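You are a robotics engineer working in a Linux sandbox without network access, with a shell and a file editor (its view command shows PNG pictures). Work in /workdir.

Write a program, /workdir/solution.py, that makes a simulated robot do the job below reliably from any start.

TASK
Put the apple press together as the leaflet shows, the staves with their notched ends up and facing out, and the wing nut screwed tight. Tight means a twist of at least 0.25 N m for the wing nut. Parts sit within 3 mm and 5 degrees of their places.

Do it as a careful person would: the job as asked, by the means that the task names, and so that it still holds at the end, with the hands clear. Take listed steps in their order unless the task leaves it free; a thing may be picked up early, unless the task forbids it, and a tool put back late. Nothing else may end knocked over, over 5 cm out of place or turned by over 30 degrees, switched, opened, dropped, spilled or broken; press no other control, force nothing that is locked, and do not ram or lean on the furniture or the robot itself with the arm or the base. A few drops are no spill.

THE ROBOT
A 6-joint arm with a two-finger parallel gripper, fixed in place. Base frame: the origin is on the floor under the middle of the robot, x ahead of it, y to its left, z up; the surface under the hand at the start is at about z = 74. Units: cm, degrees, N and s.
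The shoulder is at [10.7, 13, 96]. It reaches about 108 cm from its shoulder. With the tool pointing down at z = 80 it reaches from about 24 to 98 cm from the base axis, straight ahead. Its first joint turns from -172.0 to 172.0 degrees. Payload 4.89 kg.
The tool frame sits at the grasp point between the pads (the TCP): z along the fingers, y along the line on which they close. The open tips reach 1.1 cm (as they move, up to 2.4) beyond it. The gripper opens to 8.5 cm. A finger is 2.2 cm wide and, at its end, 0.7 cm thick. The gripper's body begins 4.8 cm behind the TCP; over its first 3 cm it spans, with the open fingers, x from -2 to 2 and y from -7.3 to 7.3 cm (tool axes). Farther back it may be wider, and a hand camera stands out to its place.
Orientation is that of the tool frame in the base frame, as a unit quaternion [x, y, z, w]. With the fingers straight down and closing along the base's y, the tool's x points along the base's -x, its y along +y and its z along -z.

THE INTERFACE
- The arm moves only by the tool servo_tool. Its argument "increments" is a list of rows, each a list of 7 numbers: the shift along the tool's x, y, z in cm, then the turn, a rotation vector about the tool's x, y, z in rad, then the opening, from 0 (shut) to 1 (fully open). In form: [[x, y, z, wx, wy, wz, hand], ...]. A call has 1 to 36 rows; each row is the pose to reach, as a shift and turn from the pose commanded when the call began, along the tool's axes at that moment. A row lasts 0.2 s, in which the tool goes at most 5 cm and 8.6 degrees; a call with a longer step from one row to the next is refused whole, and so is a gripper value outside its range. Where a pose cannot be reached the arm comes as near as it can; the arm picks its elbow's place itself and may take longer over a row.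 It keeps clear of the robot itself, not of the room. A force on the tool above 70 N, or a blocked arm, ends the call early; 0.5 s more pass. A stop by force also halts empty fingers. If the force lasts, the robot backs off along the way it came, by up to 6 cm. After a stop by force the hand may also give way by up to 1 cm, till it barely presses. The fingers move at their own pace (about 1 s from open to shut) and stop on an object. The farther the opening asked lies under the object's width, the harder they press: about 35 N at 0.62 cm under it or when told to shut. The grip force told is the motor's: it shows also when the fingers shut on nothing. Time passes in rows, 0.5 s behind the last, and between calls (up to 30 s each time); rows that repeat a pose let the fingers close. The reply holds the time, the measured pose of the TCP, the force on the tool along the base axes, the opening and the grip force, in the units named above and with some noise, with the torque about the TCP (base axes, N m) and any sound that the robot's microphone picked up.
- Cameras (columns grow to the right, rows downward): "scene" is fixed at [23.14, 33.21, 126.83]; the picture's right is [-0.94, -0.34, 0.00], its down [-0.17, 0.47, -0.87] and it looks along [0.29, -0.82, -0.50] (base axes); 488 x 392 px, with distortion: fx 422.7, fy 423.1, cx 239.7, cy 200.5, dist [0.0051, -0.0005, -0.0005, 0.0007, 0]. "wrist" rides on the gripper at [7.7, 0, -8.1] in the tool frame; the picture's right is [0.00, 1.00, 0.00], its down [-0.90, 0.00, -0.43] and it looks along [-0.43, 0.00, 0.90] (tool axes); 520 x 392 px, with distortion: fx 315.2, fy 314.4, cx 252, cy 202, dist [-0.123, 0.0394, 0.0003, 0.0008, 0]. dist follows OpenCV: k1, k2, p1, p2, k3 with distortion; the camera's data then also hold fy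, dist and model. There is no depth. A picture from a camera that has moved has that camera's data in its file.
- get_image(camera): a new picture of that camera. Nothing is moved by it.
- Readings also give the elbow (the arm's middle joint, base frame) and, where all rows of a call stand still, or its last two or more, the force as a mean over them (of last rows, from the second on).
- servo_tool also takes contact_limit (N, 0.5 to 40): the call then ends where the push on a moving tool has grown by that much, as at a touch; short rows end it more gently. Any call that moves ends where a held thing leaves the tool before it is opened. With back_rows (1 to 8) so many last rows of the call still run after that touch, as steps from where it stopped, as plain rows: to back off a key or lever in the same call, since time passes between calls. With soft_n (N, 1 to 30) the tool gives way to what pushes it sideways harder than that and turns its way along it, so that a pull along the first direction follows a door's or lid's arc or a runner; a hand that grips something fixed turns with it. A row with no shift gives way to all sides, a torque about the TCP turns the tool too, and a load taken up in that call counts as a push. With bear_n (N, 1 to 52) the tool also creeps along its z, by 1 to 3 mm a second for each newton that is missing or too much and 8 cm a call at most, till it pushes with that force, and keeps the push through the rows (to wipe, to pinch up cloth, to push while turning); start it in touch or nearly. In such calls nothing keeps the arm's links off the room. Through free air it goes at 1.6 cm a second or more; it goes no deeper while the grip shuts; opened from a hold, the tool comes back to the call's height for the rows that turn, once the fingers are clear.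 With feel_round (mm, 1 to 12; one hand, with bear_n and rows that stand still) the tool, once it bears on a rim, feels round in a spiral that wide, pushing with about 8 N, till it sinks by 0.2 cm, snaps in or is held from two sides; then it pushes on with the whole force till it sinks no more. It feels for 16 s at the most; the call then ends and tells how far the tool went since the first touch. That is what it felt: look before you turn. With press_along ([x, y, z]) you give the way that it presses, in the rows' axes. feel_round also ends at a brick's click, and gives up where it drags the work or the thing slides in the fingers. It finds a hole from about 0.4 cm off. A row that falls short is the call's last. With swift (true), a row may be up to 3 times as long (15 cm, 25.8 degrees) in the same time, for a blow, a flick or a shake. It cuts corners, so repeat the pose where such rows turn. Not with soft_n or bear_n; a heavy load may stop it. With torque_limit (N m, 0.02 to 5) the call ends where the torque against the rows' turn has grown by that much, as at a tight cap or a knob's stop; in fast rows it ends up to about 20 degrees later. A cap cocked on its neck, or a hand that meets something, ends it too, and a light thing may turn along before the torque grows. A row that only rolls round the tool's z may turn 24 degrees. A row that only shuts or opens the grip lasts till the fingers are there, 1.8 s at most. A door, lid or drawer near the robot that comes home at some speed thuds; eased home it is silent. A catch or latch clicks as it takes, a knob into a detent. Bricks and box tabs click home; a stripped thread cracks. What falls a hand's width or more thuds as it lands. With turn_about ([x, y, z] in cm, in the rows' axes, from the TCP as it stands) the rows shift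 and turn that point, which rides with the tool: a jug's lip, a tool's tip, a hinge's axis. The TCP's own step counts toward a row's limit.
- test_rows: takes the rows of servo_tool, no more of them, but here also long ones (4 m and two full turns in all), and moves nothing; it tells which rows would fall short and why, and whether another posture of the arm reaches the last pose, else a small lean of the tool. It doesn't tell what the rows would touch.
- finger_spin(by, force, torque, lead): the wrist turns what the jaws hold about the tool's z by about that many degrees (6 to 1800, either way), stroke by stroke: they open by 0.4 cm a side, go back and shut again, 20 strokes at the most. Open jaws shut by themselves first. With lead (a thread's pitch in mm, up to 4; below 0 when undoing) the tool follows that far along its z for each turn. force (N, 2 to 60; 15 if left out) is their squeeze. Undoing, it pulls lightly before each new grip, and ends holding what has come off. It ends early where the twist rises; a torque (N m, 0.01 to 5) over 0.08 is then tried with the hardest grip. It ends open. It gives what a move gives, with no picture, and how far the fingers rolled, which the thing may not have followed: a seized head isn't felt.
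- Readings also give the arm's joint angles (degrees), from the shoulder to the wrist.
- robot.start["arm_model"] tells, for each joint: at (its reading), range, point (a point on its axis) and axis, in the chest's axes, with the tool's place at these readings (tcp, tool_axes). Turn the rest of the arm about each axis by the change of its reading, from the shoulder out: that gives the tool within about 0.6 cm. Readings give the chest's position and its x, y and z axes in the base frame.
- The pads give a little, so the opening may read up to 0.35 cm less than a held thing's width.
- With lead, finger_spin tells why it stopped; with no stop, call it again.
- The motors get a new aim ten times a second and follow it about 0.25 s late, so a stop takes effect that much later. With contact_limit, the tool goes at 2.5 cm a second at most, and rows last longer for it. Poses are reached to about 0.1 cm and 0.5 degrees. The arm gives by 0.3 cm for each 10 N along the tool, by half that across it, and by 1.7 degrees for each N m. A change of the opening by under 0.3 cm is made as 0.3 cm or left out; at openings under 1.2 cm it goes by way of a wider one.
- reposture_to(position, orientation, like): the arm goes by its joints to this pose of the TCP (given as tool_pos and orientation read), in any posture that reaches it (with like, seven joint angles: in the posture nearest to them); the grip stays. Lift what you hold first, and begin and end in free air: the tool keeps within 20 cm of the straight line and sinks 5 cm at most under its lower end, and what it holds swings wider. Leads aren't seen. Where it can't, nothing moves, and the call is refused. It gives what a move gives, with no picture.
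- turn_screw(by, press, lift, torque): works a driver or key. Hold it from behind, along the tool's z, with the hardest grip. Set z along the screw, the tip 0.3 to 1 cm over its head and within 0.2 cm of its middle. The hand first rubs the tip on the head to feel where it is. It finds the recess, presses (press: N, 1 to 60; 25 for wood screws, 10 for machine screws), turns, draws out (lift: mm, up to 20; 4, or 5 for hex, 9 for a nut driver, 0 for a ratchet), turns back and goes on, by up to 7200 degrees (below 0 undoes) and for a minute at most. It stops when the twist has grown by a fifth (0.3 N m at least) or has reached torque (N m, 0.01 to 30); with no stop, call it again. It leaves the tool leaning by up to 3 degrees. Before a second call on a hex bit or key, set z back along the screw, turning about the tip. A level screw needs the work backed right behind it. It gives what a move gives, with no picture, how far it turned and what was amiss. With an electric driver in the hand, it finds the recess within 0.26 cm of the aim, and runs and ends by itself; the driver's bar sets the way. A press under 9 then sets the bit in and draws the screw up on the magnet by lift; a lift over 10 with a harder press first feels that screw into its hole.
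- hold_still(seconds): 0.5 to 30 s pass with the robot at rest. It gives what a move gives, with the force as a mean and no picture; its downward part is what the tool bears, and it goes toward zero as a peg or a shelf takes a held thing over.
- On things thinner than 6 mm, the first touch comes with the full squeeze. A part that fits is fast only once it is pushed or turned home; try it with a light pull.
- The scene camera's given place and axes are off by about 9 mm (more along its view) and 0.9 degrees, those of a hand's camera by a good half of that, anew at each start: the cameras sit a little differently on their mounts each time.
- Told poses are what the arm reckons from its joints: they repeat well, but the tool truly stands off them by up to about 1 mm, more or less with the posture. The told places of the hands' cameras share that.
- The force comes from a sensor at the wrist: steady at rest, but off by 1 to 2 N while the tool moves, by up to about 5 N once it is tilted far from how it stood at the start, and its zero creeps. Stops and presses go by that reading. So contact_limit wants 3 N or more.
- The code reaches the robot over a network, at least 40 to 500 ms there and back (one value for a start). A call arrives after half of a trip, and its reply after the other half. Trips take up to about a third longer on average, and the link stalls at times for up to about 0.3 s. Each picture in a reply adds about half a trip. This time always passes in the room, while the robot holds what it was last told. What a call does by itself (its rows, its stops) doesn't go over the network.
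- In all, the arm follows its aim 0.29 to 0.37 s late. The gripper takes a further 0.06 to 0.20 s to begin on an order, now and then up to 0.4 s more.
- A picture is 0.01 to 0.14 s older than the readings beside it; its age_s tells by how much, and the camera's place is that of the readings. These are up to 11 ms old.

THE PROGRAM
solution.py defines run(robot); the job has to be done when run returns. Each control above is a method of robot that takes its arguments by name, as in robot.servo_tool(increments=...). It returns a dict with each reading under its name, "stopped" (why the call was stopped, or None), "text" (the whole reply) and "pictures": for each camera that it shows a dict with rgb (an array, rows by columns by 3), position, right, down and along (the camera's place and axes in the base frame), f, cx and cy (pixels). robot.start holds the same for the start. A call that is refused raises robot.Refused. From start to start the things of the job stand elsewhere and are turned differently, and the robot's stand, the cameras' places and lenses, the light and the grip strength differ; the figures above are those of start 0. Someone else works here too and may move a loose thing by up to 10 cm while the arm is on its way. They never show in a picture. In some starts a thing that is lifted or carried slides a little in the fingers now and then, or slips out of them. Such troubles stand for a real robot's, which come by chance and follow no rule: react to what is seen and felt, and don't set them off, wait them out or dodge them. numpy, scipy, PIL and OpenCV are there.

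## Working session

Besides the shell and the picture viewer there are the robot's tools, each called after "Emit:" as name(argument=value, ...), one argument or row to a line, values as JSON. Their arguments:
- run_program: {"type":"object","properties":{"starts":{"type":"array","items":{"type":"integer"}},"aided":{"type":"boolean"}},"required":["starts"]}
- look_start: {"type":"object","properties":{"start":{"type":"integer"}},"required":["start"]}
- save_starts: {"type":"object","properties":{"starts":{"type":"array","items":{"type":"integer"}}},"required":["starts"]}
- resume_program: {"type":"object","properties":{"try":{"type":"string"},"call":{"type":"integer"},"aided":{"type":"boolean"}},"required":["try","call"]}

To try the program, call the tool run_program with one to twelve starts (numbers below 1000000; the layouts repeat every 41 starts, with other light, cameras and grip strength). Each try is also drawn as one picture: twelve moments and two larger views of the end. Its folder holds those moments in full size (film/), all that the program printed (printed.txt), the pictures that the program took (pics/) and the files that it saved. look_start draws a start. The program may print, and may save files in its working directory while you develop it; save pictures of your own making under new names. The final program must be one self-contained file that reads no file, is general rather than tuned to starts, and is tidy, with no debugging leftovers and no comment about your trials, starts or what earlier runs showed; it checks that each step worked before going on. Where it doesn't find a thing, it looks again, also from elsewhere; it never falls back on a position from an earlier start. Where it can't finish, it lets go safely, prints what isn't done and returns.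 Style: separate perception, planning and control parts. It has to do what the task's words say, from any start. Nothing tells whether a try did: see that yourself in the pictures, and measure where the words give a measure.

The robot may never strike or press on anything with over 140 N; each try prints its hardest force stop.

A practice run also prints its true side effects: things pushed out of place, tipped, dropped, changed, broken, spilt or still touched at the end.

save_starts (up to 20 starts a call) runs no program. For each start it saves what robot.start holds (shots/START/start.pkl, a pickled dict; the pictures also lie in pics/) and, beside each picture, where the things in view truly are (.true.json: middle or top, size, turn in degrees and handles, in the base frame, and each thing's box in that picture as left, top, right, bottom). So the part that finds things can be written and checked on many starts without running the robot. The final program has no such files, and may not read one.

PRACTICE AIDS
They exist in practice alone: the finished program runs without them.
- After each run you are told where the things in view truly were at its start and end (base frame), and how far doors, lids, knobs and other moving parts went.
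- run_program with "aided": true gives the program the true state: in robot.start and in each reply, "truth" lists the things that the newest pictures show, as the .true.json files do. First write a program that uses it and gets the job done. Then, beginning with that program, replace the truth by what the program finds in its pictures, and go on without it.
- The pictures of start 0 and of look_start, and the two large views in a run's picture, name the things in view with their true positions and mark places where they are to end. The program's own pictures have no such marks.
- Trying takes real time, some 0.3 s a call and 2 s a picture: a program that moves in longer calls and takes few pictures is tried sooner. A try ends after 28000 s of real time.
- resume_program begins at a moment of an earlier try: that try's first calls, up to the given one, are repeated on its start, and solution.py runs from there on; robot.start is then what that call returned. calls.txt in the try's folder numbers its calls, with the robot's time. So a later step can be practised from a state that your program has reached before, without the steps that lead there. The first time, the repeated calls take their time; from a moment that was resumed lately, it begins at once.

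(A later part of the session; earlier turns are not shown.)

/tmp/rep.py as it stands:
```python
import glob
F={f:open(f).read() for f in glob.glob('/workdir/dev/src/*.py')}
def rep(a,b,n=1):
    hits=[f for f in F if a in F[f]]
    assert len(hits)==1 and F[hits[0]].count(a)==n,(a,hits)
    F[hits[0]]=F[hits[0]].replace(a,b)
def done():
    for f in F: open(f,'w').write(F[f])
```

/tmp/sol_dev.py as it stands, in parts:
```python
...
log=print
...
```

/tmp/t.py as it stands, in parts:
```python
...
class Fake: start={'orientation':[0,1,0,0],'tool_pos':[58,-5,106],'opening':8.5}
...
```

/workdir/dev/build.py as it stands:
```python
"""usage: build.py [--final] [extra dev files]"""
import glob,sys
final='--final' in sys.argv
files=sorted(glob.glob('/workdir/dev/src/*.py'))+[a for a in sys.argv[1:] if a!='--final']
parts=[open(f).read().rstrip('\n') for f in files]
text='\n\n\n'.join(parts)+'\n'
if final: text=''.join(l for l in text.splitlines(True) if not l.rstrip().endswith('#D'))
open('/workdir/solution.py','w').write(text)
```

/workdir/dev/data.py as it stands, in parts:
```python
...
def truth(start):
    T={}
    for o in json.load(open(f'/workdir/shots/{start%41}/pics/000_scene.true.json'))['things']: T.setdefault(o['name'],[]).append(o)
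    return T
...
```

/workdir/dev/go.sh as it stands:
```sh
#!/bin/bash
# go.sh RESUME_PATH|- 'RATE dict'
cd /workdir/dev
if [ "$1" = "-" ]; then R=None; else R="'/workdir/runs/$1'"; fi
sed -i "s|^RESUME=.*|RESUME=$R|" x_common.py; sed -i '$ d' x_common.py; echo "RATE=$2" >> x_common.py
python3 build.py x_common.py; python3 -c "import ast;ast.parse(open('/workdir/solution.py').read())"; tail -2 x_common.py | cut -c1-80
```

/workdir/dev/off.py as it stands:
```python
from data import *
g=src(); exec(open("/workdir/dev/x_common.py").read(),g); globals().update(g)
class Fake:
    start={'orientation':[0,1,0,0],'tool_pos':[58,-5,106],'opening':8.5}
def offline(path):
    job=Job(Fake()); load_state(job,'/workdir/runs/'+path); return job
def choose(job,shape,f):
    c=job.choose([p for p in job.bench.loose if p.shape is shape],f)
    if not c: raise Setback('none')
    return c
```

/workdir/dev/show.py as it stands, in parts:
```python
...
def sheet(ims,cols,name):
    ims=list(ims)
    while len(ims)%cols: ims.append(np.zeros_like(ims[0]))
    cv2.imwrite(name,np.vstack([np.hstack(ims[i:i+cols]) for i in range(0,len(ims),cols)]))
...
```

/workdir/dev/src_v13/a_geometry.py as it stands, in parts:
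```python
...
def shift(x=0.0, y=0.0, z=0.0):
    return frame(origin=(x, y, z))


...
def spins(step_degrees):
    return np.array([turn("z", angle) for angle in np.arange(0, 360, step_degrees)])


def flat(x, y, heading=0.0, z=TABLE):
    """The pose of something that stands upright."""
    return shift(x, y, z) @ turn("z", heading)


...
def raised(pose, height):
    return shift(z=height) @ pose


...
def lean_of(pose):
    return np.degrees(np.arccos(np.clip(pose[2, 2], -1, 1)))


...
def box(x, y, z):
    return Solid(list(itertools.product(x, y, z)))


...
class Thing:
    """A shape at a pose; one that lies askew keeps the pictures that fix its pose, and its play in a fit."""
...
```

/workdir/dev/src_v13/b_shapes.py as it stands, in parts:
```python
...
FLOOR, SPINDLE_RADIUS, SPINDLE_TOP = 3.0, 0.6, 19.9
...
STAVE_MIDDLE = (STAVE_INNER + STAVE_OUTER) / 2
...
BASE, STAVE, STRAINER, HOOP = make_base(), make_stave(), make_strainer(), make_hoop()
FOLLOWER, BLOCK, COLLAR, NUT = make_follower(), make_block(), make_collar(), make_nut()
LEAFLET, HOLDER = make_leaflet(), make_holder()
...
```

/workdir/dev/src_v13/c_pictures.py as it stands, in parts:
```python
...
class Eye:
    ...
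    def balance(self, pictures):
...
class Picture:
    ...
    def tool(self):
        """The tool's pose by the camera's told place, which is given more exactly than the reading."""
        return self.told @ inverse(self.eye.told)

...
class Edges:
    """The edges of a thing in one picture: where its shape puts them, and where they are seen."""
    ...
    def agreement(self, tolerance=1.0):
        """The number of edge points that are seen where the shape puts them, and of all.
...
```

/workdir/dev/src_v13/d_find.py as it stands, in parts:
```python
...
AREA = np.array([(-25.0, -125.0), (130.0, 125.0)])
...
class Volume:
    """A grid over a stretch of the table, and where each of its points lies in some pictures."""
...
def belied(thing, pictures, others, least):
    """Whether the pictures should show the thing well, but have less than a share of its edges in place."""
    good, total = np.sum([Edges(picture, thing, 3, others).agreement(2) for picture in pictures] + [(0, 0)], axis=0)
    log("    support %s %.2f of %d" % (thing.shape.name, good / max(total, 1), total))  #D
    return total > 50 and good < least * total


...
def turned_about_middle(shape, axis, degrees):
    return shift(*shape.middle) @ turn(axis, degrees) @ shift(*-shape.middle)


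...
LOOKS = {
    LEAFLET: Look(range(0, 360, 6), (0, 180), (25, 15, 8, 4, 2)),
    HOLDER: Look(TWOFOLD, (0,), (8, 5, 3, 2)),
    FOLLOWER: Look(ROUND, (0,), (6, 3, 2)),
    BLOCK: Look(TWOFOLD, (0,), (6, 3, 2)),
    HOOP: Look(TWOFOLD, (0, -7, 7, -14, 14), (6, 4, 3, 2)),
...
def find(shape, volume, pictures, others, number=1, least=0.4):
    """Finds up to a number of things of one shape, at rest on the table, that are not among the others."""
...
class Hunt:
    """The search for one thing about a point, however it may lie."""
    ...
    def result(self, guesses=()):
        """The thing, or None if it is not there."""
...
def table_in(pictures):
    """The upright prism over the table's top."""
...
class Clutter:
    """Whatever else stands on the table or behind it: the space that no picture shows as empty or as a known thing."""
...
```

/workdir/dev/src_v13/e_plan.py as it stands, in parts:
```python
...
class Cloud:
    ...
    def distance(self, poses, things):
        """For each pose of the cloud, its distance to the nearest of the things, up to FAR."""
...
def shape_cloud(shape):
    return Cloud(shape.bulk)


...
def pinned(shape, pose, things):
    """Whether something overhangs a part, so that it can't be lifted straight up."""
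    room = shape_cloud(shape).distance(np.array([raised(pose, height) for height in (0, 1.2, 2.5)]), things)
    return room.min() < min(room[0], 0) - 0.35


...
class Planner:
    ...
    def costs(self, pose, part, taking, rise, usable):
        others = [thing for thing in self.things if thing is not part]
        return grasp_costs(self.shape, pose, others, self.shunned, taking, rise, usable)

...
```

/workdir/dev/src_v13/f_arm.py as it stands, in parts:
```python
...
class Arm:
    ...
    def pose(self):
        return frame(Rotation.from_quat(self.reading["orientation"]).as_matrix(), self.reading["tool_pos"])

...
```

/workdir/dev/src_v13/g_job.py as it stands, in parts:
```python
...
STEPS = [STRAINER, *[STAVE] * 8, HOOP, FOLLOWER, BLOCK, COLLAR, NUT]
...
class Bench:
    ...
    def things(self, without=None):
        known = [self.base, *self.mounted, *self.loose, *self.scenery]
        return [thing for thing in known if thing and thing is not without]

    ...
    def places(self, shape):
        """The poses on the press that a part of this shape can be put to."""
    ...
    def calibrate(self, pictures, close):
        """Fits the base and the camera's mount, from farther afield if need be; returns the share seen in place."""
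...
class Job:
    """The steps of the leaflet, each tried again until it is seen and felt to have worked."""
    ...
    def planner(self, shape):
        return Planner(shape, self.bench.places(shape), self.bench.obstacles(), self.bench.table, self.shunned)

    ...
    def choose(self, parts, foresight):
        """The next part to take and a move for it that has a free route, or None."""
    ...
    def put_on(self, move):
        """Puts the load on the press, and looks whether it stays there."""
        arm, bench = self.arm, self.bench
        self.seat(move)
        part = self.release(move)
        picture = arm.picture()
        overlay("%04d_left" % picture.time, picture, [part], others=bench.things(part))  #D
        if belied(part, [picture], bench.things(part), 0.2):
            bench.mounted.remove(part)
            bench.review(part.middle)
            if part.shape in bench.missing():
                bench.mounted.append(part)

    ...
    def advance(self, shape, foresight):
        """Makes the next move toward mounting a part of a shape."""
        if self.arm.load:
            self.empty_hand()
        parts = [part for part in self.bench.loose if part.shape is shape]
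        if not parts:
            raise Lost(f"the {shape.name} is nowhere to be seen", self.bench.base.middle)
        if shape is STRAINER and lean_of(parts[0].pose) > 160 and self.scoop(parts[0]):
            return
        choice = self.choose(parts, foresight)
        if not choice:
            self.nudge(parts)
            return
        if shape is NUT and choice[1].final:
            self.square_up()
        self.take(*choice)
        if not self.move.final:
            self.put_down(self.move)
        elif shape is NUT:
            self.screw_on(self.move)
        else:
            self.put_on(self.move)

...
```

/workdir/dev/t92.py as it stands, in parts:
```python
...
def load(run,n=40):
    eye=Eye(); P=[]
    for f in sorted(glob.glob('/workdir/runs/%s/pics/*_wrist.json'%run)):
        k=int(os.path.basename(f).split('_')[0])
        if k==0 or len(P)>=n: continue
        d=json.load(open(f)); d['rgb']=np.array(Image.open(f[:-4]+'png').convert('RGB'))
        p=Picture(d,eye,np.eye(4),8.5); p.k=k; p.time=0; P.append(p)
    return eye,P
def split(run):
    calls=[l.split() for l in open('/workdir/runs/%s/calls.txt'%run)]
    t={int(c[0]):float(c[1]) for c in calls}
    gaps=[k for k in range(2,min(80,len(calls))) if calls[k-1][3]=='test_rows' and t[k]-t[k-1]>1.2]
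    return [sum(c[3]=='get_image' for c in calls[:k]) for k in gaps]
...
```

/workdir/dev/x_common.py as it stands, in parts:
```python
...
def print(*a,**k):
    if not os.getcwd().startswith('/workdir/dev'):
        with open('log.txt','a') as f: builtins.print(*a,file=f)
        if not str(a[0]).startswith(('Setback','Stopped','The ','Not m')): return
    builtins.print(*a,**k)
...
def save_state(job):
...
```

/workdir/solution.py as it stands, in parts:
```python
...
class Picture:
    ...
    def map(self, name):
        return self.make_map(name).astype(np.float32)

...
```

View /tmp/s33.png

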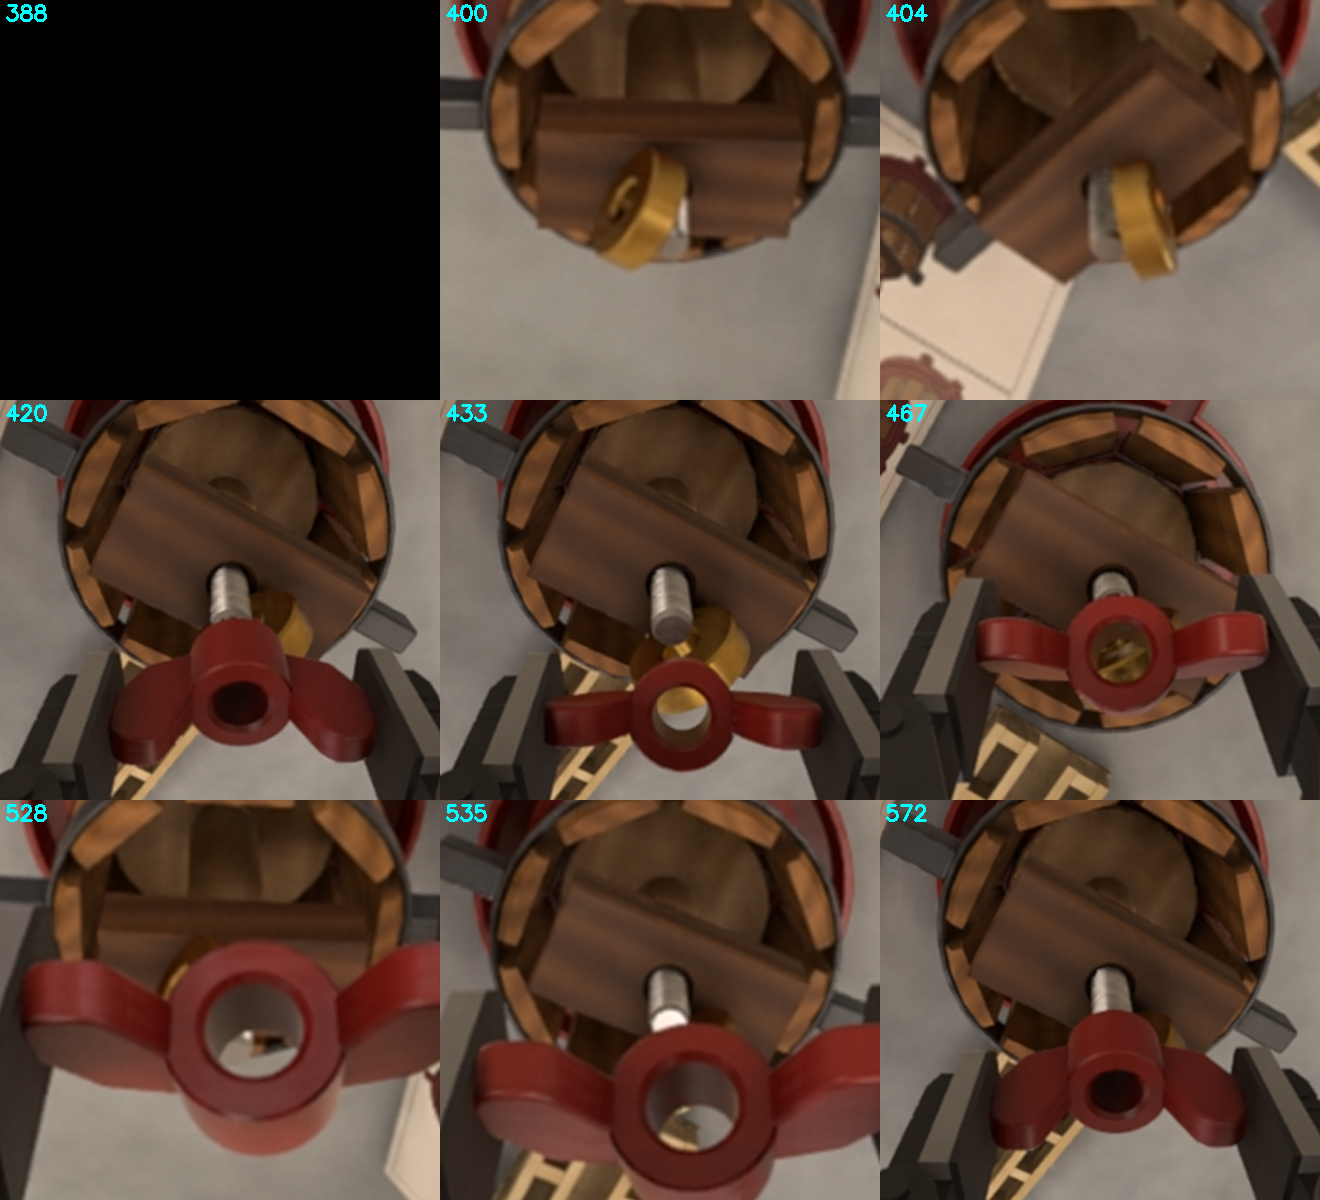

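View /tmp/s35.png

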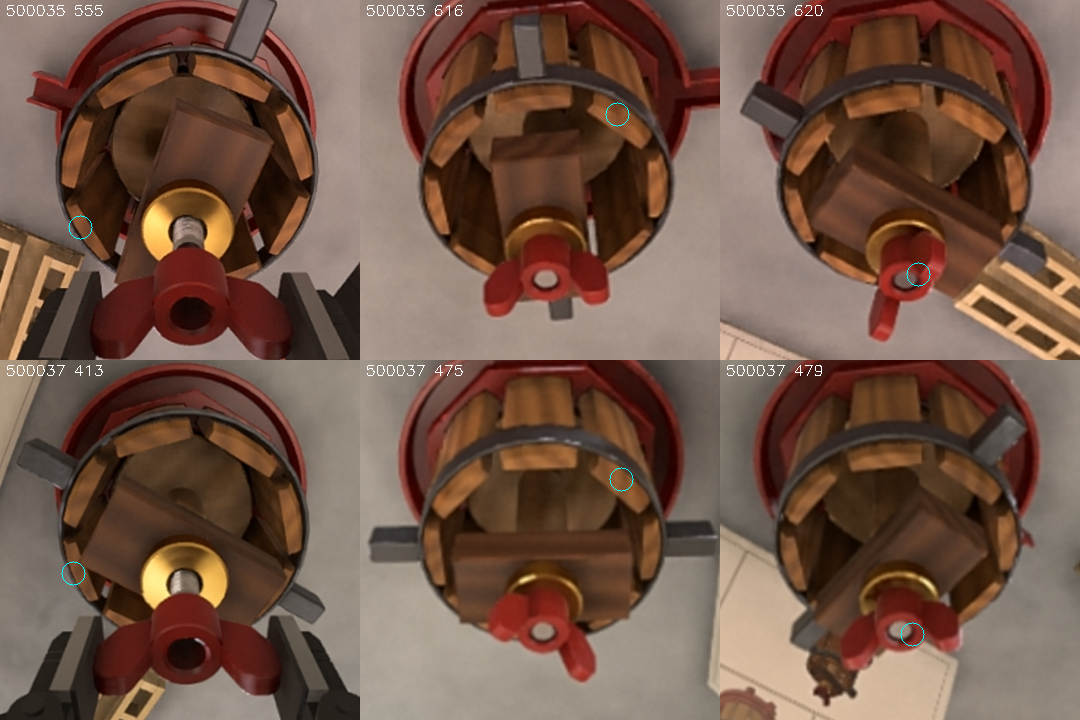

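```bash
cd /workdir/dev; sed -n 326,366p ../runs/092_start500033/calls.txt | tr '\n' ';'; cat > t95.py <<'EOF'
from t92 import *
run='092_start500033'; sp=split(run); eye,P=load(run,999); far,close=P[:sp[0]],P[sp[0]:sp[1]]; eye.balance(far)
job=Job(Fake()); b=job.bench; job.arm.eye=eye
b.base=Thing(BASE,flat(72.4,34.6,49-90)); b.calibrate(close+far,close)
for s in STEPS[:13]: b.mounted.append(Thing(s,b.places(s)[0])) if s is not STAVE else None
b.mounted[1:1]=[Thing(STAVE,p) for p in b.base.pose@spins(45)@shift(STAVE_MIDDLE,0,FLOOR)]
K={p.k:p for p in P}; col=b.mounted[-1]
for ks in ([388],[400],[404],[400,404]):
    print(ks,K[ks[0]].tool[:3,3],belied(col,[K[k] for k in ks],b.things(col),0.2))
b.mounted.pop(); t=time.time()
r=Hunt(COLLAR,[K[400],K[404]],b.things(),col.middle).result(b.places(COLLAR)); print('hunt',r and r.middle,time.time()-t)
sheet([K[k].raw[:,:,::-1] for k in (372,378,388,400)],2,'/tmp/s33b.png')
EOF
timeout 100 python3 t95.py
```

```text
326 643.4 s servo_tool;327 645.1 s servo_tool;328 646.9 s servo_tool;329 647.1 s get_image;330 651.3 s test_rows;331 656.8 s servo_tool;332 657.9 s servo_tool;333 658.0 s get_image;334 661.2 s servo_tool;335 661.4 s get_image;336 664.1 s servo_tool;337 666.6 s servo_tool;338 667.9 s servo_tool;339 669.0 s servo_tool;340 669.4 s test_rows;341 674.2 s servo_tool;342 679.1 s servo_tool;343 681.2 s servo_tool;344 681.4 s get_image;345 683.1 s servo_tool;346 684.7 s servo_tool;347 685.8 s servo_tool;348 686.9 s servo_tool;349 689.0 s servo_tool;350 690.7 s servo_tool;351 692.6 s servo_tool;352 693.4 s test_rows;353 698.6 s servo_tool;354 700.7 s servo_tool;355 700.9 s get_image;356 701.2 s test_rows;357 706.1 s servo_tool;358 707.6 s servo_tool;359 707.8 s get_image;360 712.9 s test_rows;361 718.0 s servo_tool;362 720.5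 s servo_tool;363 720.7 s get_image;364 723.9 s servo_tool;365 724.1 s get_image;366 726.7 s servo_tool;  spout [ 8.13 -6.39 -3.8  -6.72 -6.58 -5.26 -6.58 -6.9 ]
base 0.92
    support collar 0.00 of 0
[388] [33.59 58.22 78.61] False
    support collar 0.26 of 87
[400] [ 62.   42.5 108.9] False
    support collar 0.24 of 92
[404] [ 72.95  21.44 109.  ] False
    support collar 0.25 of 179
[400, 404] [ 62.   42.5 108.9] False
  hunt collar 0.63 [56.81 39.64 74.48] down [0.33 0.14 0.94] free 0.41 0.96 -0.60
hunt [56.81 39.64 74.48] 3.959151029586792
```

View /tmp/s33b.png

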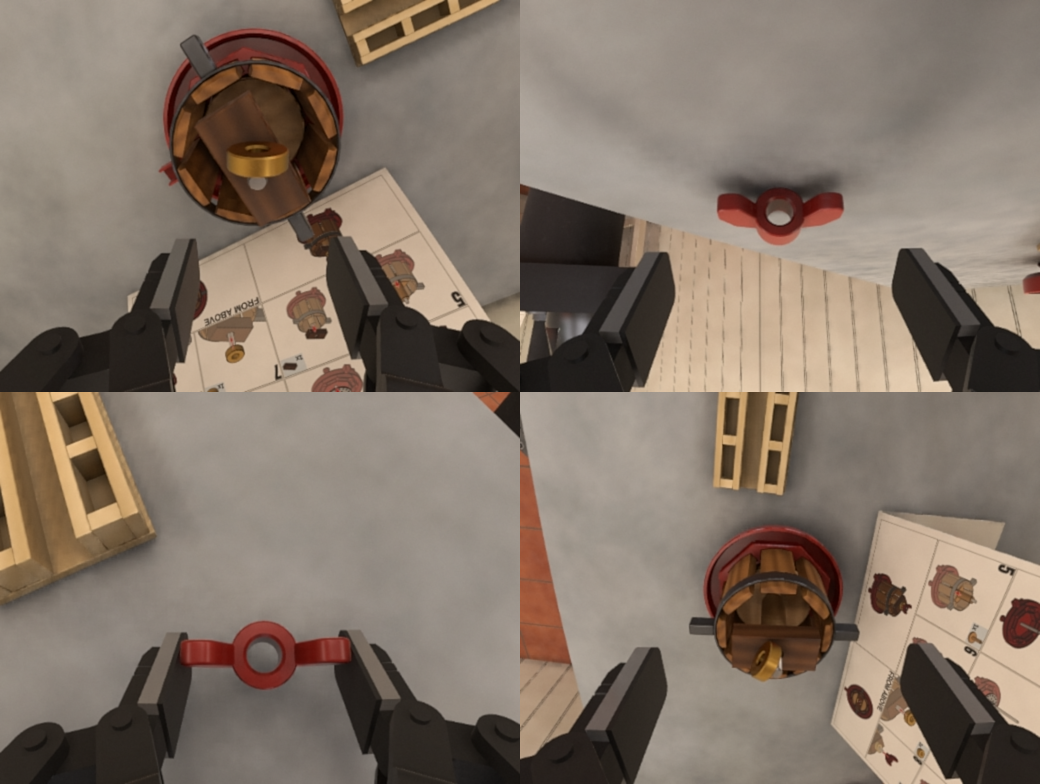

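```bash
cd /workdir/dev; cat > t96.py <<'EOF'
from t92 import *
g['log']=lambda *a:None
def setup(run):
    sp=split(run); eye,P=load(run,999); far,close=P[:sp[0]],P[sp[0]:sp[1]]; eye.balance(far)
    job=Job(Fake()); b=job.bench; job.arm.eye=eye; T=truth(int(run.split('start')[1]))['press base'][0]
    b.base=Thing(BASE,flat(*T['centre'][:2],T['yaw']-90)@shift(-1.15)); b.calibrate(close+far,close)
    b.mounted=[Thing(s,b.places(s)[0]) for s in STEPS[:13] if s is not STAVE]
    b.mounted[1:1]=[Thing(STAVE,p) for p in b.base.pose@spins(45)@shift(STAVE_MIDDLE,0,FLOOR)]
    return job,b,far,{p.k:p for p in P}
if __name__=='__main__':
    job,b,far,K=setup('092_start500033'); col=b.mounted[-1]
    K[372].opening=5.5; a,n=Edges(K[372],col,3,b.things(col)).agreement(2); print('release',a/n,n)
    b.scenery=[Thing(HOLDER,flat(52.3,48.1,h)) for h in (-45,45)]; b.mounted.pop()
    for ks in ([400,404],[372,400,404]):
        H=Hunt(COLLAR,[K[k] for k in ks],b.things(),col.middle); r=H.result(b.places(COLLAR)); print('hunt',ks,r and (r.middle,r.pose[:3,2],r.note))
    if r:
        b.loose=[r]; b.table=box((0,130),(-100,100),(0,150)); t=time.time(); c=job.choose([r],False); print('move',c and (c[1].final,c[1].cost,(c[0].pose@c[1].hold)[:3,2]),time.time()-t)
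    sheet([K[k].raw[:,:,::-1] for k in (352,359)],2,'/tmp/s33c.png')
EOF
timeout 100 python3 t96.py; python3 - <<'EOF'
import glob,re
v=[]
for f in glob.glob('/workdir/runs/0[6-8]*/log.txt'):
    L=open(f).read().splitlines()
    for i,l in enumerate(L):
        m=re.match(r'\s+support collar (\S+) of (\d+)',l)
        if m and L[i-1].lstrip().startswith('seat'): v.append((float(m[1]),int(m[2])))
print(len(v),sorted(v)[:14],sorted(v)[len(v)//2])
EOF
```

```text
release 0.21934722702822584 107.0
hunt [400, 404] (array([71.36, 34.28, 92.93]), array([-0.93, -0.35, -0.1 ]), '0.67 0.58 -0.19')
hunt [372, 400, 404] (array([71.3 , 34.28, 92.84]), array([0.95, 0.32, 0.  ]), '0.66 0.35 0.02')
move None 0.5823960304260254
40 [(0.57, 58), (0.59, 58), (0.61, 84), (0.61, 109), (0.67, 59), (0.68, 106), (0.69, 133), (0.69, 157), (0.71, 58), (0.72, 58), (0.72, 99), (0.74, 109), (0.75, 132), (0.76, 60)] (0.79, 84)
```

View /tmp/s33c.png

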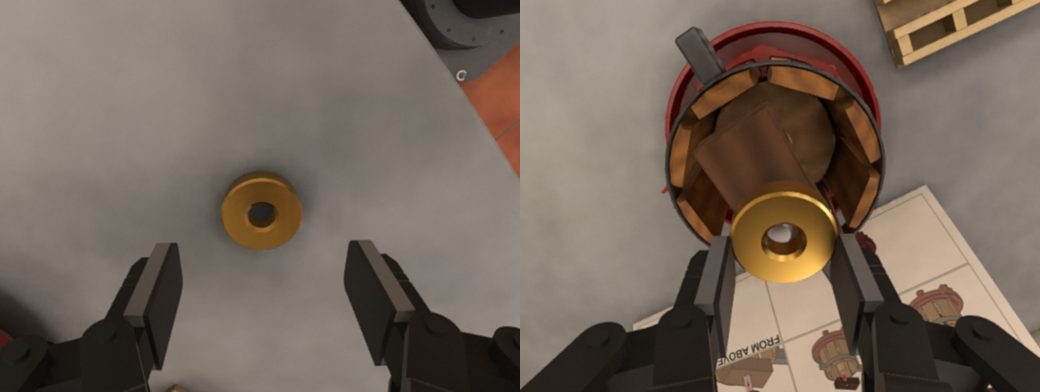

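```bash
cd /workdir/dev; sed -n 150,262p src/e_plan.py; grep -n "^class Planner" src/e_plan.py; sed -n '/^class Planner/,/def shift_aside/p' src/e_plan.py; sed -n '/^def slides/,/^$/p' src/e_plan.py
```

```text
        least = np.where(least > 0, FAR, -1)
        for thing in [TABLE_TOP, *things]:
            least = np.minimum(least, (thing.shape.distance(carry(inverse(thing.pose), balls)) - radii).min(1))
        room[live] = np.minimum(least, cloud.distance(poses[live], things))
    return joints, room, under


Grasp = namedtuple("Grasp", "pose width cost berth", defaults=[2.4])


def pinches(lowest, closing, down, width, tilts, cost=0.0, best=0.0):
    """Grasps that close along an axis, leaning about it from down, with the pads reaching as far as lowest."""
    closing, down = np.array(closing, float), np.array(down, float)
    across = np.cross(closing, down)
    grasps = []
    for tilt, sign in itertools.product(tilts, (1, -1)):
        s, c = np.sin(np.radians(tilt)), np.cos(np.radians(tilt))
        z, y = c * down - s * across, sign * closing
        tip = lowest - 1.1 * abs(s) * down - 1.2 * s * across
        pose = frame(np.c_[np.cross(y, z), y, z], tip - tip_reach(width) * z)
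        grasps.append(Grasp(pose, width, cost + (abs(abs(tilt) - best) / 30) ** 2))
    return grasps


def either_side(heights, depth, closing, down, *details):
    """Pinches at some heights of a part that lies on one side or the other, reaching a depth past its axis."""
    return [grasp for height in heights for way in (down, -down)
            for grasp in pinches(height * UP + depth * way, closing, way, *details)]


def camera_low(grasps):
    """The grasps in which the camera is on the lower side of the hand, and sees what hangs under it."""
    return [grasp for grasp in grasps if grasp.pose[2, 0] < 0]


def both_ways(*tilts):
    return sorted({sign * tilt for tilt in tilts for sign in (1, -1)})


class Handling:
    """How a part may be held.

    grasps are for putting it on the press, others only for setting it down elsewhere, upright or else
    in one of the tilts; turns leave it looking the same; it comes down on its place from the height entry.
    In cramped places each grasp may also be made with the fingers less far apart.
    """

    def __init__(self, grasps, others, turns, entry, tilts=()):
        cramped = [grasp._replace(cost=grasp.cost + 2, berth=0.9) for grasp in grasps + others]
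        self.grasps, self.turns, self.entry, self.tilts = grasps + others + cramped, turns, entry, tilts
        self.final = np.arange(len(self.grasps)) < len(grasps)


X, Y, Z = np.eye(3)
RIM_PINCHES = [grasp._replace(berth=6.8) for grasp in pinches((0, 2.8, SIEVE_TOP / 2), Z, -Y, SIEVE_TOP, (0,), 2.0)]
HANDLING = {
    STAVE: Handling(
        camera_low(pinches((STAVE_HEAD, 0, 8.9), X, -Z, 1.05, both_ways(8, 16, 24, 32, 40), best=24)),
        pinches((STAVE_HEAD, 0, 8.9), X, -Z, 1.05, both_ways(0, 52, 64, 76), 0.3)
        + pinches((0, 0, 7.8), Y, -Z, 3.8, both_ways(0, 12, 24, 36, 48, 60, 72, 84), 0.3)
        + either_side([7.0], 0.48, Y, X, 3.8, both_ways(0, 20, 35, 45, 55), 0.3, 45)
        + either_side([1.3, 3.0, 5.0, 9.3], 0.48, Y, X, 3.8, both_ways(0, 22, 45), 1.0, 22)
        + either_side([2.0, 5.5], 0.6, X, Y, 1.4, both_ways(0, 25, 50), 1.0)
        + either_side([5.5], -0.7, X, Y, 1.4, both_ways(0, 15, 30), 1.5)
        + pinches((0, 0, 2.0), X, Z, 1.4, both_ways(0, 25, 50), 1.0)
        + pinches((0, 0, 1.7), Y, Z, 3.8, both_ways(0, 20, 40, 60, 75), 2.0)
        + pinches((STAVE_HEAD, 0, 9.4), Y, -Z, 3.8, both_ways(0, 20, 40, 60, 72), 2.0),
        spins(360), RING_TOP - FLOOR, [turn("y", 90), turn("y", -90), turn("x", 90), turn("x", -90)]),
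    STRAINER: Handling(
        pinches((0, 0, 0.6), X, -Z, 2.4, (32, 38, 44, 50, 56), best=38),
        pinches((0, 0, 0.6), X, -Z, 2.4, (0, 15, 64)) + RIM_PINCHES,
        spins(15), SPINDLE_TOP - FLOOR, [turn("x", 45)]),
    HOOP: Handling(
        pinches((8.3, 0, 0.2), Y, -Z, 1.35, (0, -12, -24, -36, -48), best=12), [], spins(180), 2.5),
    FOLLOWER: Handling(
        pinches((0, 0, 7.0), X, -Z, 2.95, (20, 28, 36, 44, 52), best=24),
        pinches((0, 0, 6.0), X, -Z, 2.95, (0, 20, 40, 55, 65, 72, 80, 88, 100, 113, 130)), spins(15), 14.5,
        [FOLLOWER_ON_SIDE]),
    BLOCK: Handling(
        pinches((0, 0, 0.5), Y, -Z, 4.2, both_ways(0, 12, 24, 36, 48)),
        pinches((0, 0.5, 1.17), Z, -Y, 2.35, both_ways(0, 20), 2.0), spins(180), 5.3, [turn("x", 48), turn("x", 132)]),
    COLLAR: Handling(
        pinches((0, 0, 0.15), X, -Z, 3.7, (0, 12, 24, 36)),
        pinches((0, 0, 0.15), X, -Z, 3.7, (48, 56)), spins(15), 2.9),
    NUT: Handling(
        pinches((0, 0, 1.0), X, -Z, NUT_SPAN, (0,)),
        either_side([2.06], 1.03, X, Y, NUT_SPAN, both_ways(0, 30, 38, 45, 52), 0.0, 45)
        + either_side([1.55], 1.03, X, Y, NUT_SPAN, both_ways(38, 45, 52), 2.0, 45)
        + either_side([1.0], 0.55, Z, Y, 2.0, (0,), 2.0)
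        + pinches((0, 0, 2.9), X, Z, NUT_SPAN, both_ways(0, 20), 2.0) + pinches((0, 0, 1.8), Y, Z, 2.3, (0,), 2.0),
        spins(180), SPINDLE_TOP - THREAD_START, [turn("x", 90), turn("x", -90), turn("x", 180)]),
}


def jaws_round(grasp, taking):
    """The opening with which the hand comes to a part or leaves it."""
    return min(grasp.width + (grasp.berth if taking else min(grasp.berth, 1.2)), WIDEST)


def pinned(shape, pose, things):
    """Whether something overhangs a part, so that it can't be lifted straight up."""
    room = shape_cloud(shape).distance(np.array([raised(pose, height) for height in (0, 1.2, 2.5)]), things)
    return room.min() < min(room[0], 0) - 0.35


def grasp_costs(shape, pose, things, shunned, taking, rise, usable):
    """For each usable grasp and each turn of a part at this pose, the cost of taking or leaving it there.

    Poses of the tool like those shunned cost more, and none is tried a third time for taking.
    """
    handling = HANDLING[shape]
    costs = np.full((len(handling.grasps), len(handling.turns)), np.inf)
    if taking and rise and pinned(shape, pose, things):
489:class Planner:
class Planner:
    """Plans the moves of parts of one shape toward their places."""

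    def __init__(self, shape, places, things, table, shunned):
        self.shape, self.places, self.things, self.table, self.shunned = shape, places, things, table, shunned
        self.handling = HANDLING[shape]
        self.every = np.ones(len(self.handling.grasps), bool)

    def costs(self, pose, part, taking, rise, usable):
        others = [thing for thing in self.things if thing is not part]
        return grasp_costs(self.shape, pose, others, self.shunned, taking, rise, usable)

    def mounting(self, part):
        return [self.costs(place, part, False, overhead(self.shape, place), self.handling.final)
                for place in self.places]

    def cheapest(self, taking, targets, leaving, onward, final):
        """The move with the least cost of taking, leaving and going on from there."""
        total = taking.min(1) + np.min(leaving, 2) + np.reshape(onward, (-1, 1))
        target, k = np.unravel_index(total.argmin(), total.shape)
        start, end = self.handling.turns[taking[k].argmin()], self.handling.turns[leaving[target][k].argmin()]
        grasp, entry = self.handling.grasps[k], self.handling.entry if final else 0.5
        return Move(grasp, start @ grasp.pose, targets[target] @ end @ inverse(start), entry, final, total.min())

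    def direct(self, part):
        """The best way to take a part straight to one of the places."""
        taking = self.costs(part.pose, part, True, 2.5, self.handling.final)
        return self.cheapest(taking, self.places, self.mounting(part), 0, True)

    def stops(self, spots, tilts, part, usable, finishing):
        """Poses of rest on some spots, the cost of each grasp there, and that of going on from each."""
        span = 360 if tilts else 360 / len(self.handling.turns)
        poses = [flat(*spot[:2], heading, 0) @ resting(self.shape, tilt)
                 for spot, _ in spots for heading in np.arange(0, span, 20) for tilt in tilts or [np.eye(4)]]
        there = [self.costs(pose, part, True, 2.5, usable) for pose in poses]
        onward = np.minimum((np.min(there, 2) + finishing).min(1), 3 * EASY)
        return poses, there, onward + EASY / 2 + np.repeat([cost for _, cost in spots], len(poses) // len(spots))

    def detour(self, taking, part=None):
        """The best way, if there is one, to a free spot on the table from which the part can be taken anew.

        The part is stood upright, or failing that laid down so that it can be stood up or mounted next.
        """
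        others = [thing for thing in self.things if thing is not part]
        press = self.places[0][:3, 3]
        source = part.middle if part else press
        spots = list(itertools.islice(spots_for(self.shape, others, self.table, source, press), 12))
        if not spots or np.isinf(taking.min()):
            return []

        def best(batches, *details):
            moves = []
            for batch in filter(None, batches):
                moves.append(self.cheapest(taking, *self.stops(batch, *details), False))
                if moves[-1].cost < 3 * EASY:
                    break
            return sorted([move for move in moves if np.isfinite(move.cost)], key=lambda move: move.cost)[:1]

        mounting = np.min(self.mounting(part), (0, 2))
        usable = np.isfinite(taking.min(1)) | self.handling.final
        upright = best([spots[k:k + 3] for k in (0, 3, 6, 9)], (), part, usable, mounting)
        if upright or not self.handling.tilts:
            return upright
        _, there, onward = self.stops(spots[:6], (), part, self.every, mounting)
        finishing = np.minimum(mounting, (np.min(there, 2) + onward[:, None]).min(0))
        return best([spots[k:k + 2] for k in (0, 2, 4)], self.handling.tilts, part, self.every, finishing)

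    def fetch(self, parts):
        """The part that is best taken next, and its move."""
        options = [(part, self.direct(part)) for part in parts]
        for part, move in sorted(options, key=lambda option: option[1].cost):
            if min(option[1].cost for option in options) > EASY + (len(options) > len(parts)) * 2 * EASY:
                options += [(part, move) for move in self.shift_aside(part)]
        return min(options, key=lambda option: option[1].cost)

    def shift_aside(self, part):
def slides(part, things, table):
    """Yields the tool's poses before and after a stroke that slides a part out, and whether it drags the part."""
    leans = [(0, 0), *itertools.product((15, 30, 45, 58), range(0, 360, 15))]
    tools = np.concatenate([turn("z", toward) @ turn("x", 180 + lean) @ spins(30) for lean, toward in leans])
    tools = tools @ shift(z=-tip_reach(0))
    pads = np.concatenate([pad.corners for pad in make_hand(0).solids[:2]])
    tools[:, 2, 3] -= (tools[:, 2, :3] @ pads.T + tools[:, 2, 3:]).min(1)
    for point, stroke, drags in touches(part, ways_out(part, things, table)):
        starts = shift(*point) @ tools[drags | (tools[:, :3, 2] @ unit(stroke) > -0.2)]
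        cost = 1 + starts[:, 2, 2]
        for share, back in [*itertools.product((0, 1), (0, 2, 4.5, STAND_OFF)), (0.25, 0), (0.5, 0), (0.75, 0)]:
            poses = shift(*share * stroke) @ starts @ shift(z=-back)
            joints, room, under = clearances(poses, 0, things, [part] * (share == 0))
            cost = cost + strain(joints) + np.clip(1 - room / 2, 0, 1) ** 2
            free = (room > 0.2) & (under > 0.15)
            starts, cost = starts[free], cost[free]
        if len(starts):
            yield starts[cost.argmin()], shift(*stroke) @ starts[cost.argmin()], drags
```

```bash
cd /workdir/dev; sed -n 262,285p src/e_plan.py; cat > t97.py <<'EOF'
from t96 import *
job,b,far,K=setup('092_start500033'); col=b.mounted.pop()
b.scenery=[Thing(HOLDER,flat(52.3,48.1,h)) for h in (-45,45)]; b.table=box((20,110),(-30,70),(0,150))
for ks in ([400,404],[372,400,404]):
    r=Hunt(COLLAR,[K[k] for k in ks],b.things(),col.middle).result(b.places(COLLAR))
    for flip in (0,180):
        p=Thing(COLLAR,r.pose@turned_about_middle(COLLAR,'x',flip)); b.loose=[p]; pl=job.planner(COLLAR); job.shunned=[]
        print(ks,flip,p.pose[:3,2],'pinned',pinned(COLLAR,p.pose,b.things(p)),shape_cloud(COLLAR).distance(np.array([raised(p.pose,h) for h in (0,1.2,2.5)]),b.things(p)),pl.costs(p.pose,p,True,2.5,pl.every).min(1))
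        c=job.choose([p],False); print('   move',c and (c[1].final,c[1].cost,(c[0].pose@c[1].hold)[:3,2]),len(job.shunned))
EOF
timeout 100 python3 t97.py
```

```text
    if taking and rise and pinned(shape, pose, things):
        return costs
    rises = np.array([shift(z=height) for height in np.linspace(0, rise, int(rise / 2.5) + 2)[1:]])
    for width, berth in {(grasp.width, grasp.berth) for grasp in handling.grasps}:
        chosen = [k for k, grasp in enumerate(handling.grasps)
                  if usable[k] and (grasp.width, grasp.berth) == (width, berth)]
        if not chosen:
            continue
        tools = (pose @ handling.turns @ np.array([handling.grasps[k].pose for k in chosen])[:, None]).reshape(-1, 4, 4)
        opening = jaws_round(handling.grasps[chosen[0]], taking)
        stages = [(np.eye(4), back, opening, [Thing(shape, pose)]) for back in BACKS]
        stages += [(up, np.eye(4), width, []) for up in rises]
        live, worst = np.arange(len(tools)), np.zeros(len(tools))
        for up, back, jaws, own in stages:
            joints, room, under = clearances(up @ tools[live] @ back, jaws, things, own)
            if own and not back[2, 3]:
                first = np.full((len(tools), 6), np.nan)
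                first[live] = joints
            cost = 2 * strain(joints) + 4 * np.clip(1 - room / 2, 0, 1) ** 2 + 6 * (room < 0.25)
            worst[live] = np.maximum(worst[live], cost)
            live = live[(room > 0.25 * (berth > 1)) & (under > 0.08) & (np.abs(joints - first[live]).max(1) < 90)]
        found = np.full(len(tools), np.inf)
        found[live] = worst[live]
        failures = sum((np.linalg.norm((tools - other)[:, :3, 3], axis=1) < 2.5)
[400, 404] 0 [-0.93 -0.35 -0.1 ] pinned False [-0.31 -0.31 -0.31] [  inf   inf   inf   inf  1.67  1.24  2.56  1.8   3.79  2.49  4.86  2.96   inf   inf   inf   inf  4.79  3.61  5.02  4.26  6.09  4.68 13.33  5.03]
   move (True, np.float64(4.2179685581292325), array([ 0.92,  0.24, -0.3 ])) 0
[400, 404] 180 [0.93 0.35 0.1 ] pinned False [-0.31 -0.31 -0.31] [inf inf inf inf inf inf inf inf inf inf inf inf inf inf inf inf inf inf inf inf inf inf inf inf]
   move None 0
Traceback (most recent call last):
  File "/workdir/dev/t97.py", line 7, in <module>
    p=Thing(COLLAR,r.pose@turned_about_middle(COLLAR,'x',flip)); b.loose=[p]; pl=job.planner(COLLAR); job.shunned=[]
                   ^^^^^^
AttributeError: 'NoneType' object has no attribute 'pose'
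```

```bash
cd /workdir/dev; python3 - <<'EOF'
exec(open('/tmp/rep.py').read())
rep('''        if belied(part, [picture], bench.things(part), 0.2):
''','''        if belied(part, [picture], bench.things(part), 0.4 if part.shape is COLLAR else 0.2):
''')
rep('''        choice = self.choose(parts, foresight)
        if not choice:
''','''        choice = self.choose(parts, foresight)
        if not choice and shape is COLLAR and lean_of(parts[0].pose) > 60:  # on its edge, either face may be its top
            parts[0].pose = parts[0].pose @ turned_about_middle(COLLAR, "x", 180)
            choice = self.choose(parts, foresight)
        if not choice:
''')
done()
EOF
cat > t98.py <<'EOF'
from t96 import *
run='092_start500033'; job,b,far,K=setup(run); mounted=b.mounted[:-1]; b.mounted=[]
P=[K[k] for k in sorted(K)[:split(run)[1]]]; v=Volume(P,*AREA)
b.scenery=find(LEAFLET,Volume(far,*AREA,cell=1.0),far,[b.base],least=0.2); b.scenery+=find(HOLDER,v,P,b.things())
for s in LOOKS:
    if s in STEPS: b.loose+=find(s,v,P,b.things(),STEPS.count(s))
b.table=table_in(P); b.clutter=[Thing(Clutter(P,b.things(),b.table),np.eye(4))]
b.loose=[p for p in b.loose if p.shape is NUT]; b.mounted=mounted
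job.arm.robot.n=329; job.arm.reading=dict(job.arm.reading,t=647); os.chdir('/workdir/runs/'+run); g['print']=builtins.print; save_state(job); builtins.print(len(b.scenery),len(b.loose),len(b.mounted))
EOF
timeout 100 python3 t98.py && ./go.sh 092_start500033/state_329.pkl '{"until":13,"*":0}'
```

```text
STATE 329 t 647
2 1 12
    if rng.random()<RATE.get(a.load.shape.name,RATE['*']): FUSE[:]=int(rng.integ
RATE={"until":13,"*":0}
```

Emit:
resume_program(
  try="092_start500033",
  call=329,
)

```text
start 500033: the program ran to its end; ended at 754 s after 55 calls; force stops 0; side effects: none; picture: runs/093_start500033/film.png
truly, at the start (base frame, cm): press base middle [73.3, 33.9, 84.0], turned 49.0 degrees; oak stave middle [46.9, 34.4, 79.5], turned 173.0 degrees; oak stave middle [36.5, 32.7, 79.5], turned 169.0 degrees; oak stave middle [62.4, 65.7, 79.5], turned 135.0 degrees; oak stave middle [64.7, 18.0, 79.5], turned -84.0 degrees; oak stave middle [37.4, 41.5, 79.5], turned 79.0 degrees; oak stave middle [65.8, 58.8, 79.5], turned -110.0 degrees; oak stave middle [35.7, 52.1, 79.5], turned 63.0 degrees; oak stave middle [60.2, 21.7, 79.5], turned 105.0 degrees; steel strainer middle [86.1, 19.8, 75.2], turned 36.0 degrees; iron hoop middle [76.5, 3.5, 74.9], turned 147.0 degrees; beech follower middle [99.2, 10.2, 78.6], turned 100.0 degrees; pressing block middle [58.1, 11.9, 75.2], turned -2.0 degrees; brass collar middle [50.3, 23.2, 74.6], turned -104.0 degrees; wing nut middle [26.0, 46.8, 75.2], turned -167.0 degrees; stave holder middle [52.3, 48.1, 75.3], turned -45.0 degrees
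truly, at the end (base frame, cm): press base middle [73.3, 33.9, 84.0], turned 49.0 degrees; oak stave middle [77.0, 30.6, 82.5], turned 48.0 degrees; oak stave middle [78.5, 35.0, 82.5], turned 94.0 degrees; oak stave middle [68.4, 30.1, 82.5], turned -41.0 degrees; oak stave middle [72.0, 40.7, 82.5], turned -177.0 degrees; oak stave middle [76.4, 39.2, 82.5], turned 139.0 degrees; oak stave middle [67.8, 38.7, 82.5], turned -131.0 degrees; oak stave middle [66.3, 34.3, 82.5], turned -86.0 degrees; oak stave middle [72.8, 28.6, 82.5], turned 4.0 degrees; steel strainer middle [72.4, 34.6, 78.2], turned -11.0 degrees; iron hoop middle [72.5, 34.7, 86.5], turned -131.0 degrees; beech follower middle [72.3, 34.6, 84.0], turned 143.0 degrees; pressing block middle [72.5, 34.6, 89.8], turned 49.0 degrees; brass collar middle [72.4, 34.6, 91.6], turned 157.0 degrees; wing nut middle [26.0, 46.8, 75.2], turned -167.0 degrees; leaflet middle [94.8, 45.7, 87.3], turned -41.0 degrees
Setback: the collar is nowhere to be seen
Not mounted: wing nut.
```

```bash
cd /workdir; cp dev/final_8.py solution.py; cut -c1-150 runs/093_start500033/log.txt | grep -v "support" | head -70
```

```text
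resumed /workdir/runs/092_start500033/state_329.pkl
STATE 329 t 647.1
Setback: the collar is nowhere to be seen
   at [ 72.27  34.58 103.85] t 647.1  [-1.4, 0.5, 0.0] 4.87 
  spout [ 3.19 -1.63 -1.71 -2.38 -1.81 -2.55 -3.68 -3.  ]
  base again [72.39 34.61] -41.34849305394328
  hunt collar 0.79 [71.25 34.27 92.83] down [-0.97 -0.25  0.  ] free 0.71 0.38 0.09
  hunt collar 0.78 [71.25 34.26 92.83] down [-0.97 -0.25  0.  ] free 0.71 0.36 0.09
  found collar off 99.00
NOTE cut off collar
collar [71.25 34.26 92.83] cost 4.1 True lean 79
  confirm 1.00 [ 0.   -0.    0.   -0.18 -0.09  0.05]
  confirm 1.00 [-0.01  0.01  0.01  0.37  0.16  0.01]
   shut t 722.4  [-1.0, 0.3, 4.0] 3.79 
  held 0.87 0.81 0.72 [-0.  0.  0. -0.  0.  0.]
  base [ 0.01 -0.    0.26]
   down [ 0.01  0.03  2.12 -0.2   0.3  -0.18] t 734.6  [-0.7, -0.6, -0.8] 3.77 
   down [-0.02  0.02  0.55 -0.2   0.3  -0.18] t 736.2  [-1.1, 0.1, -1.8] 3.77 
   down [-0.05  0.02  0.04 -0.2   0.3  -0.18] t 738.2 STOP [-0.4, -0.3, -0.1] 3.77 
   seat 0 short 0.04 err [-0.05  0.02]
STATE 377 t 741.9
  swung hoop 0.78 -0.1  0.59 9.6
  swung block 0.71 -0.1  0.71 179.8
Not mounted: wing nut.
```

```bash
cd /workdir/dev; python3 build.py --final; cp ../solution.py final_9.py; cd ..; python3 -c "
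s=open('solution.py').read();print(max(map(len,s.splitlines())));exec(s,{})"; diff dev/final_8.py solution.py
```

```text
120
2320c2320
<         if belied(part, [picture], bench.things(part), 0.2):
---
>         if belied(part, [picture], bench.things(part), 0.4 if part.shape is COLLAR else 0.2):
2425a2426,2428
>         if not choice and shape is COLLAR and lean_of(parts[0].pose) > 60:  # on its edge, either face may be its top
>             parts[0].pose = parts[0].pose @ turned_about_middle(COLLAR, "x", 180)
>             choice = self.choose(parts, foresight)
```

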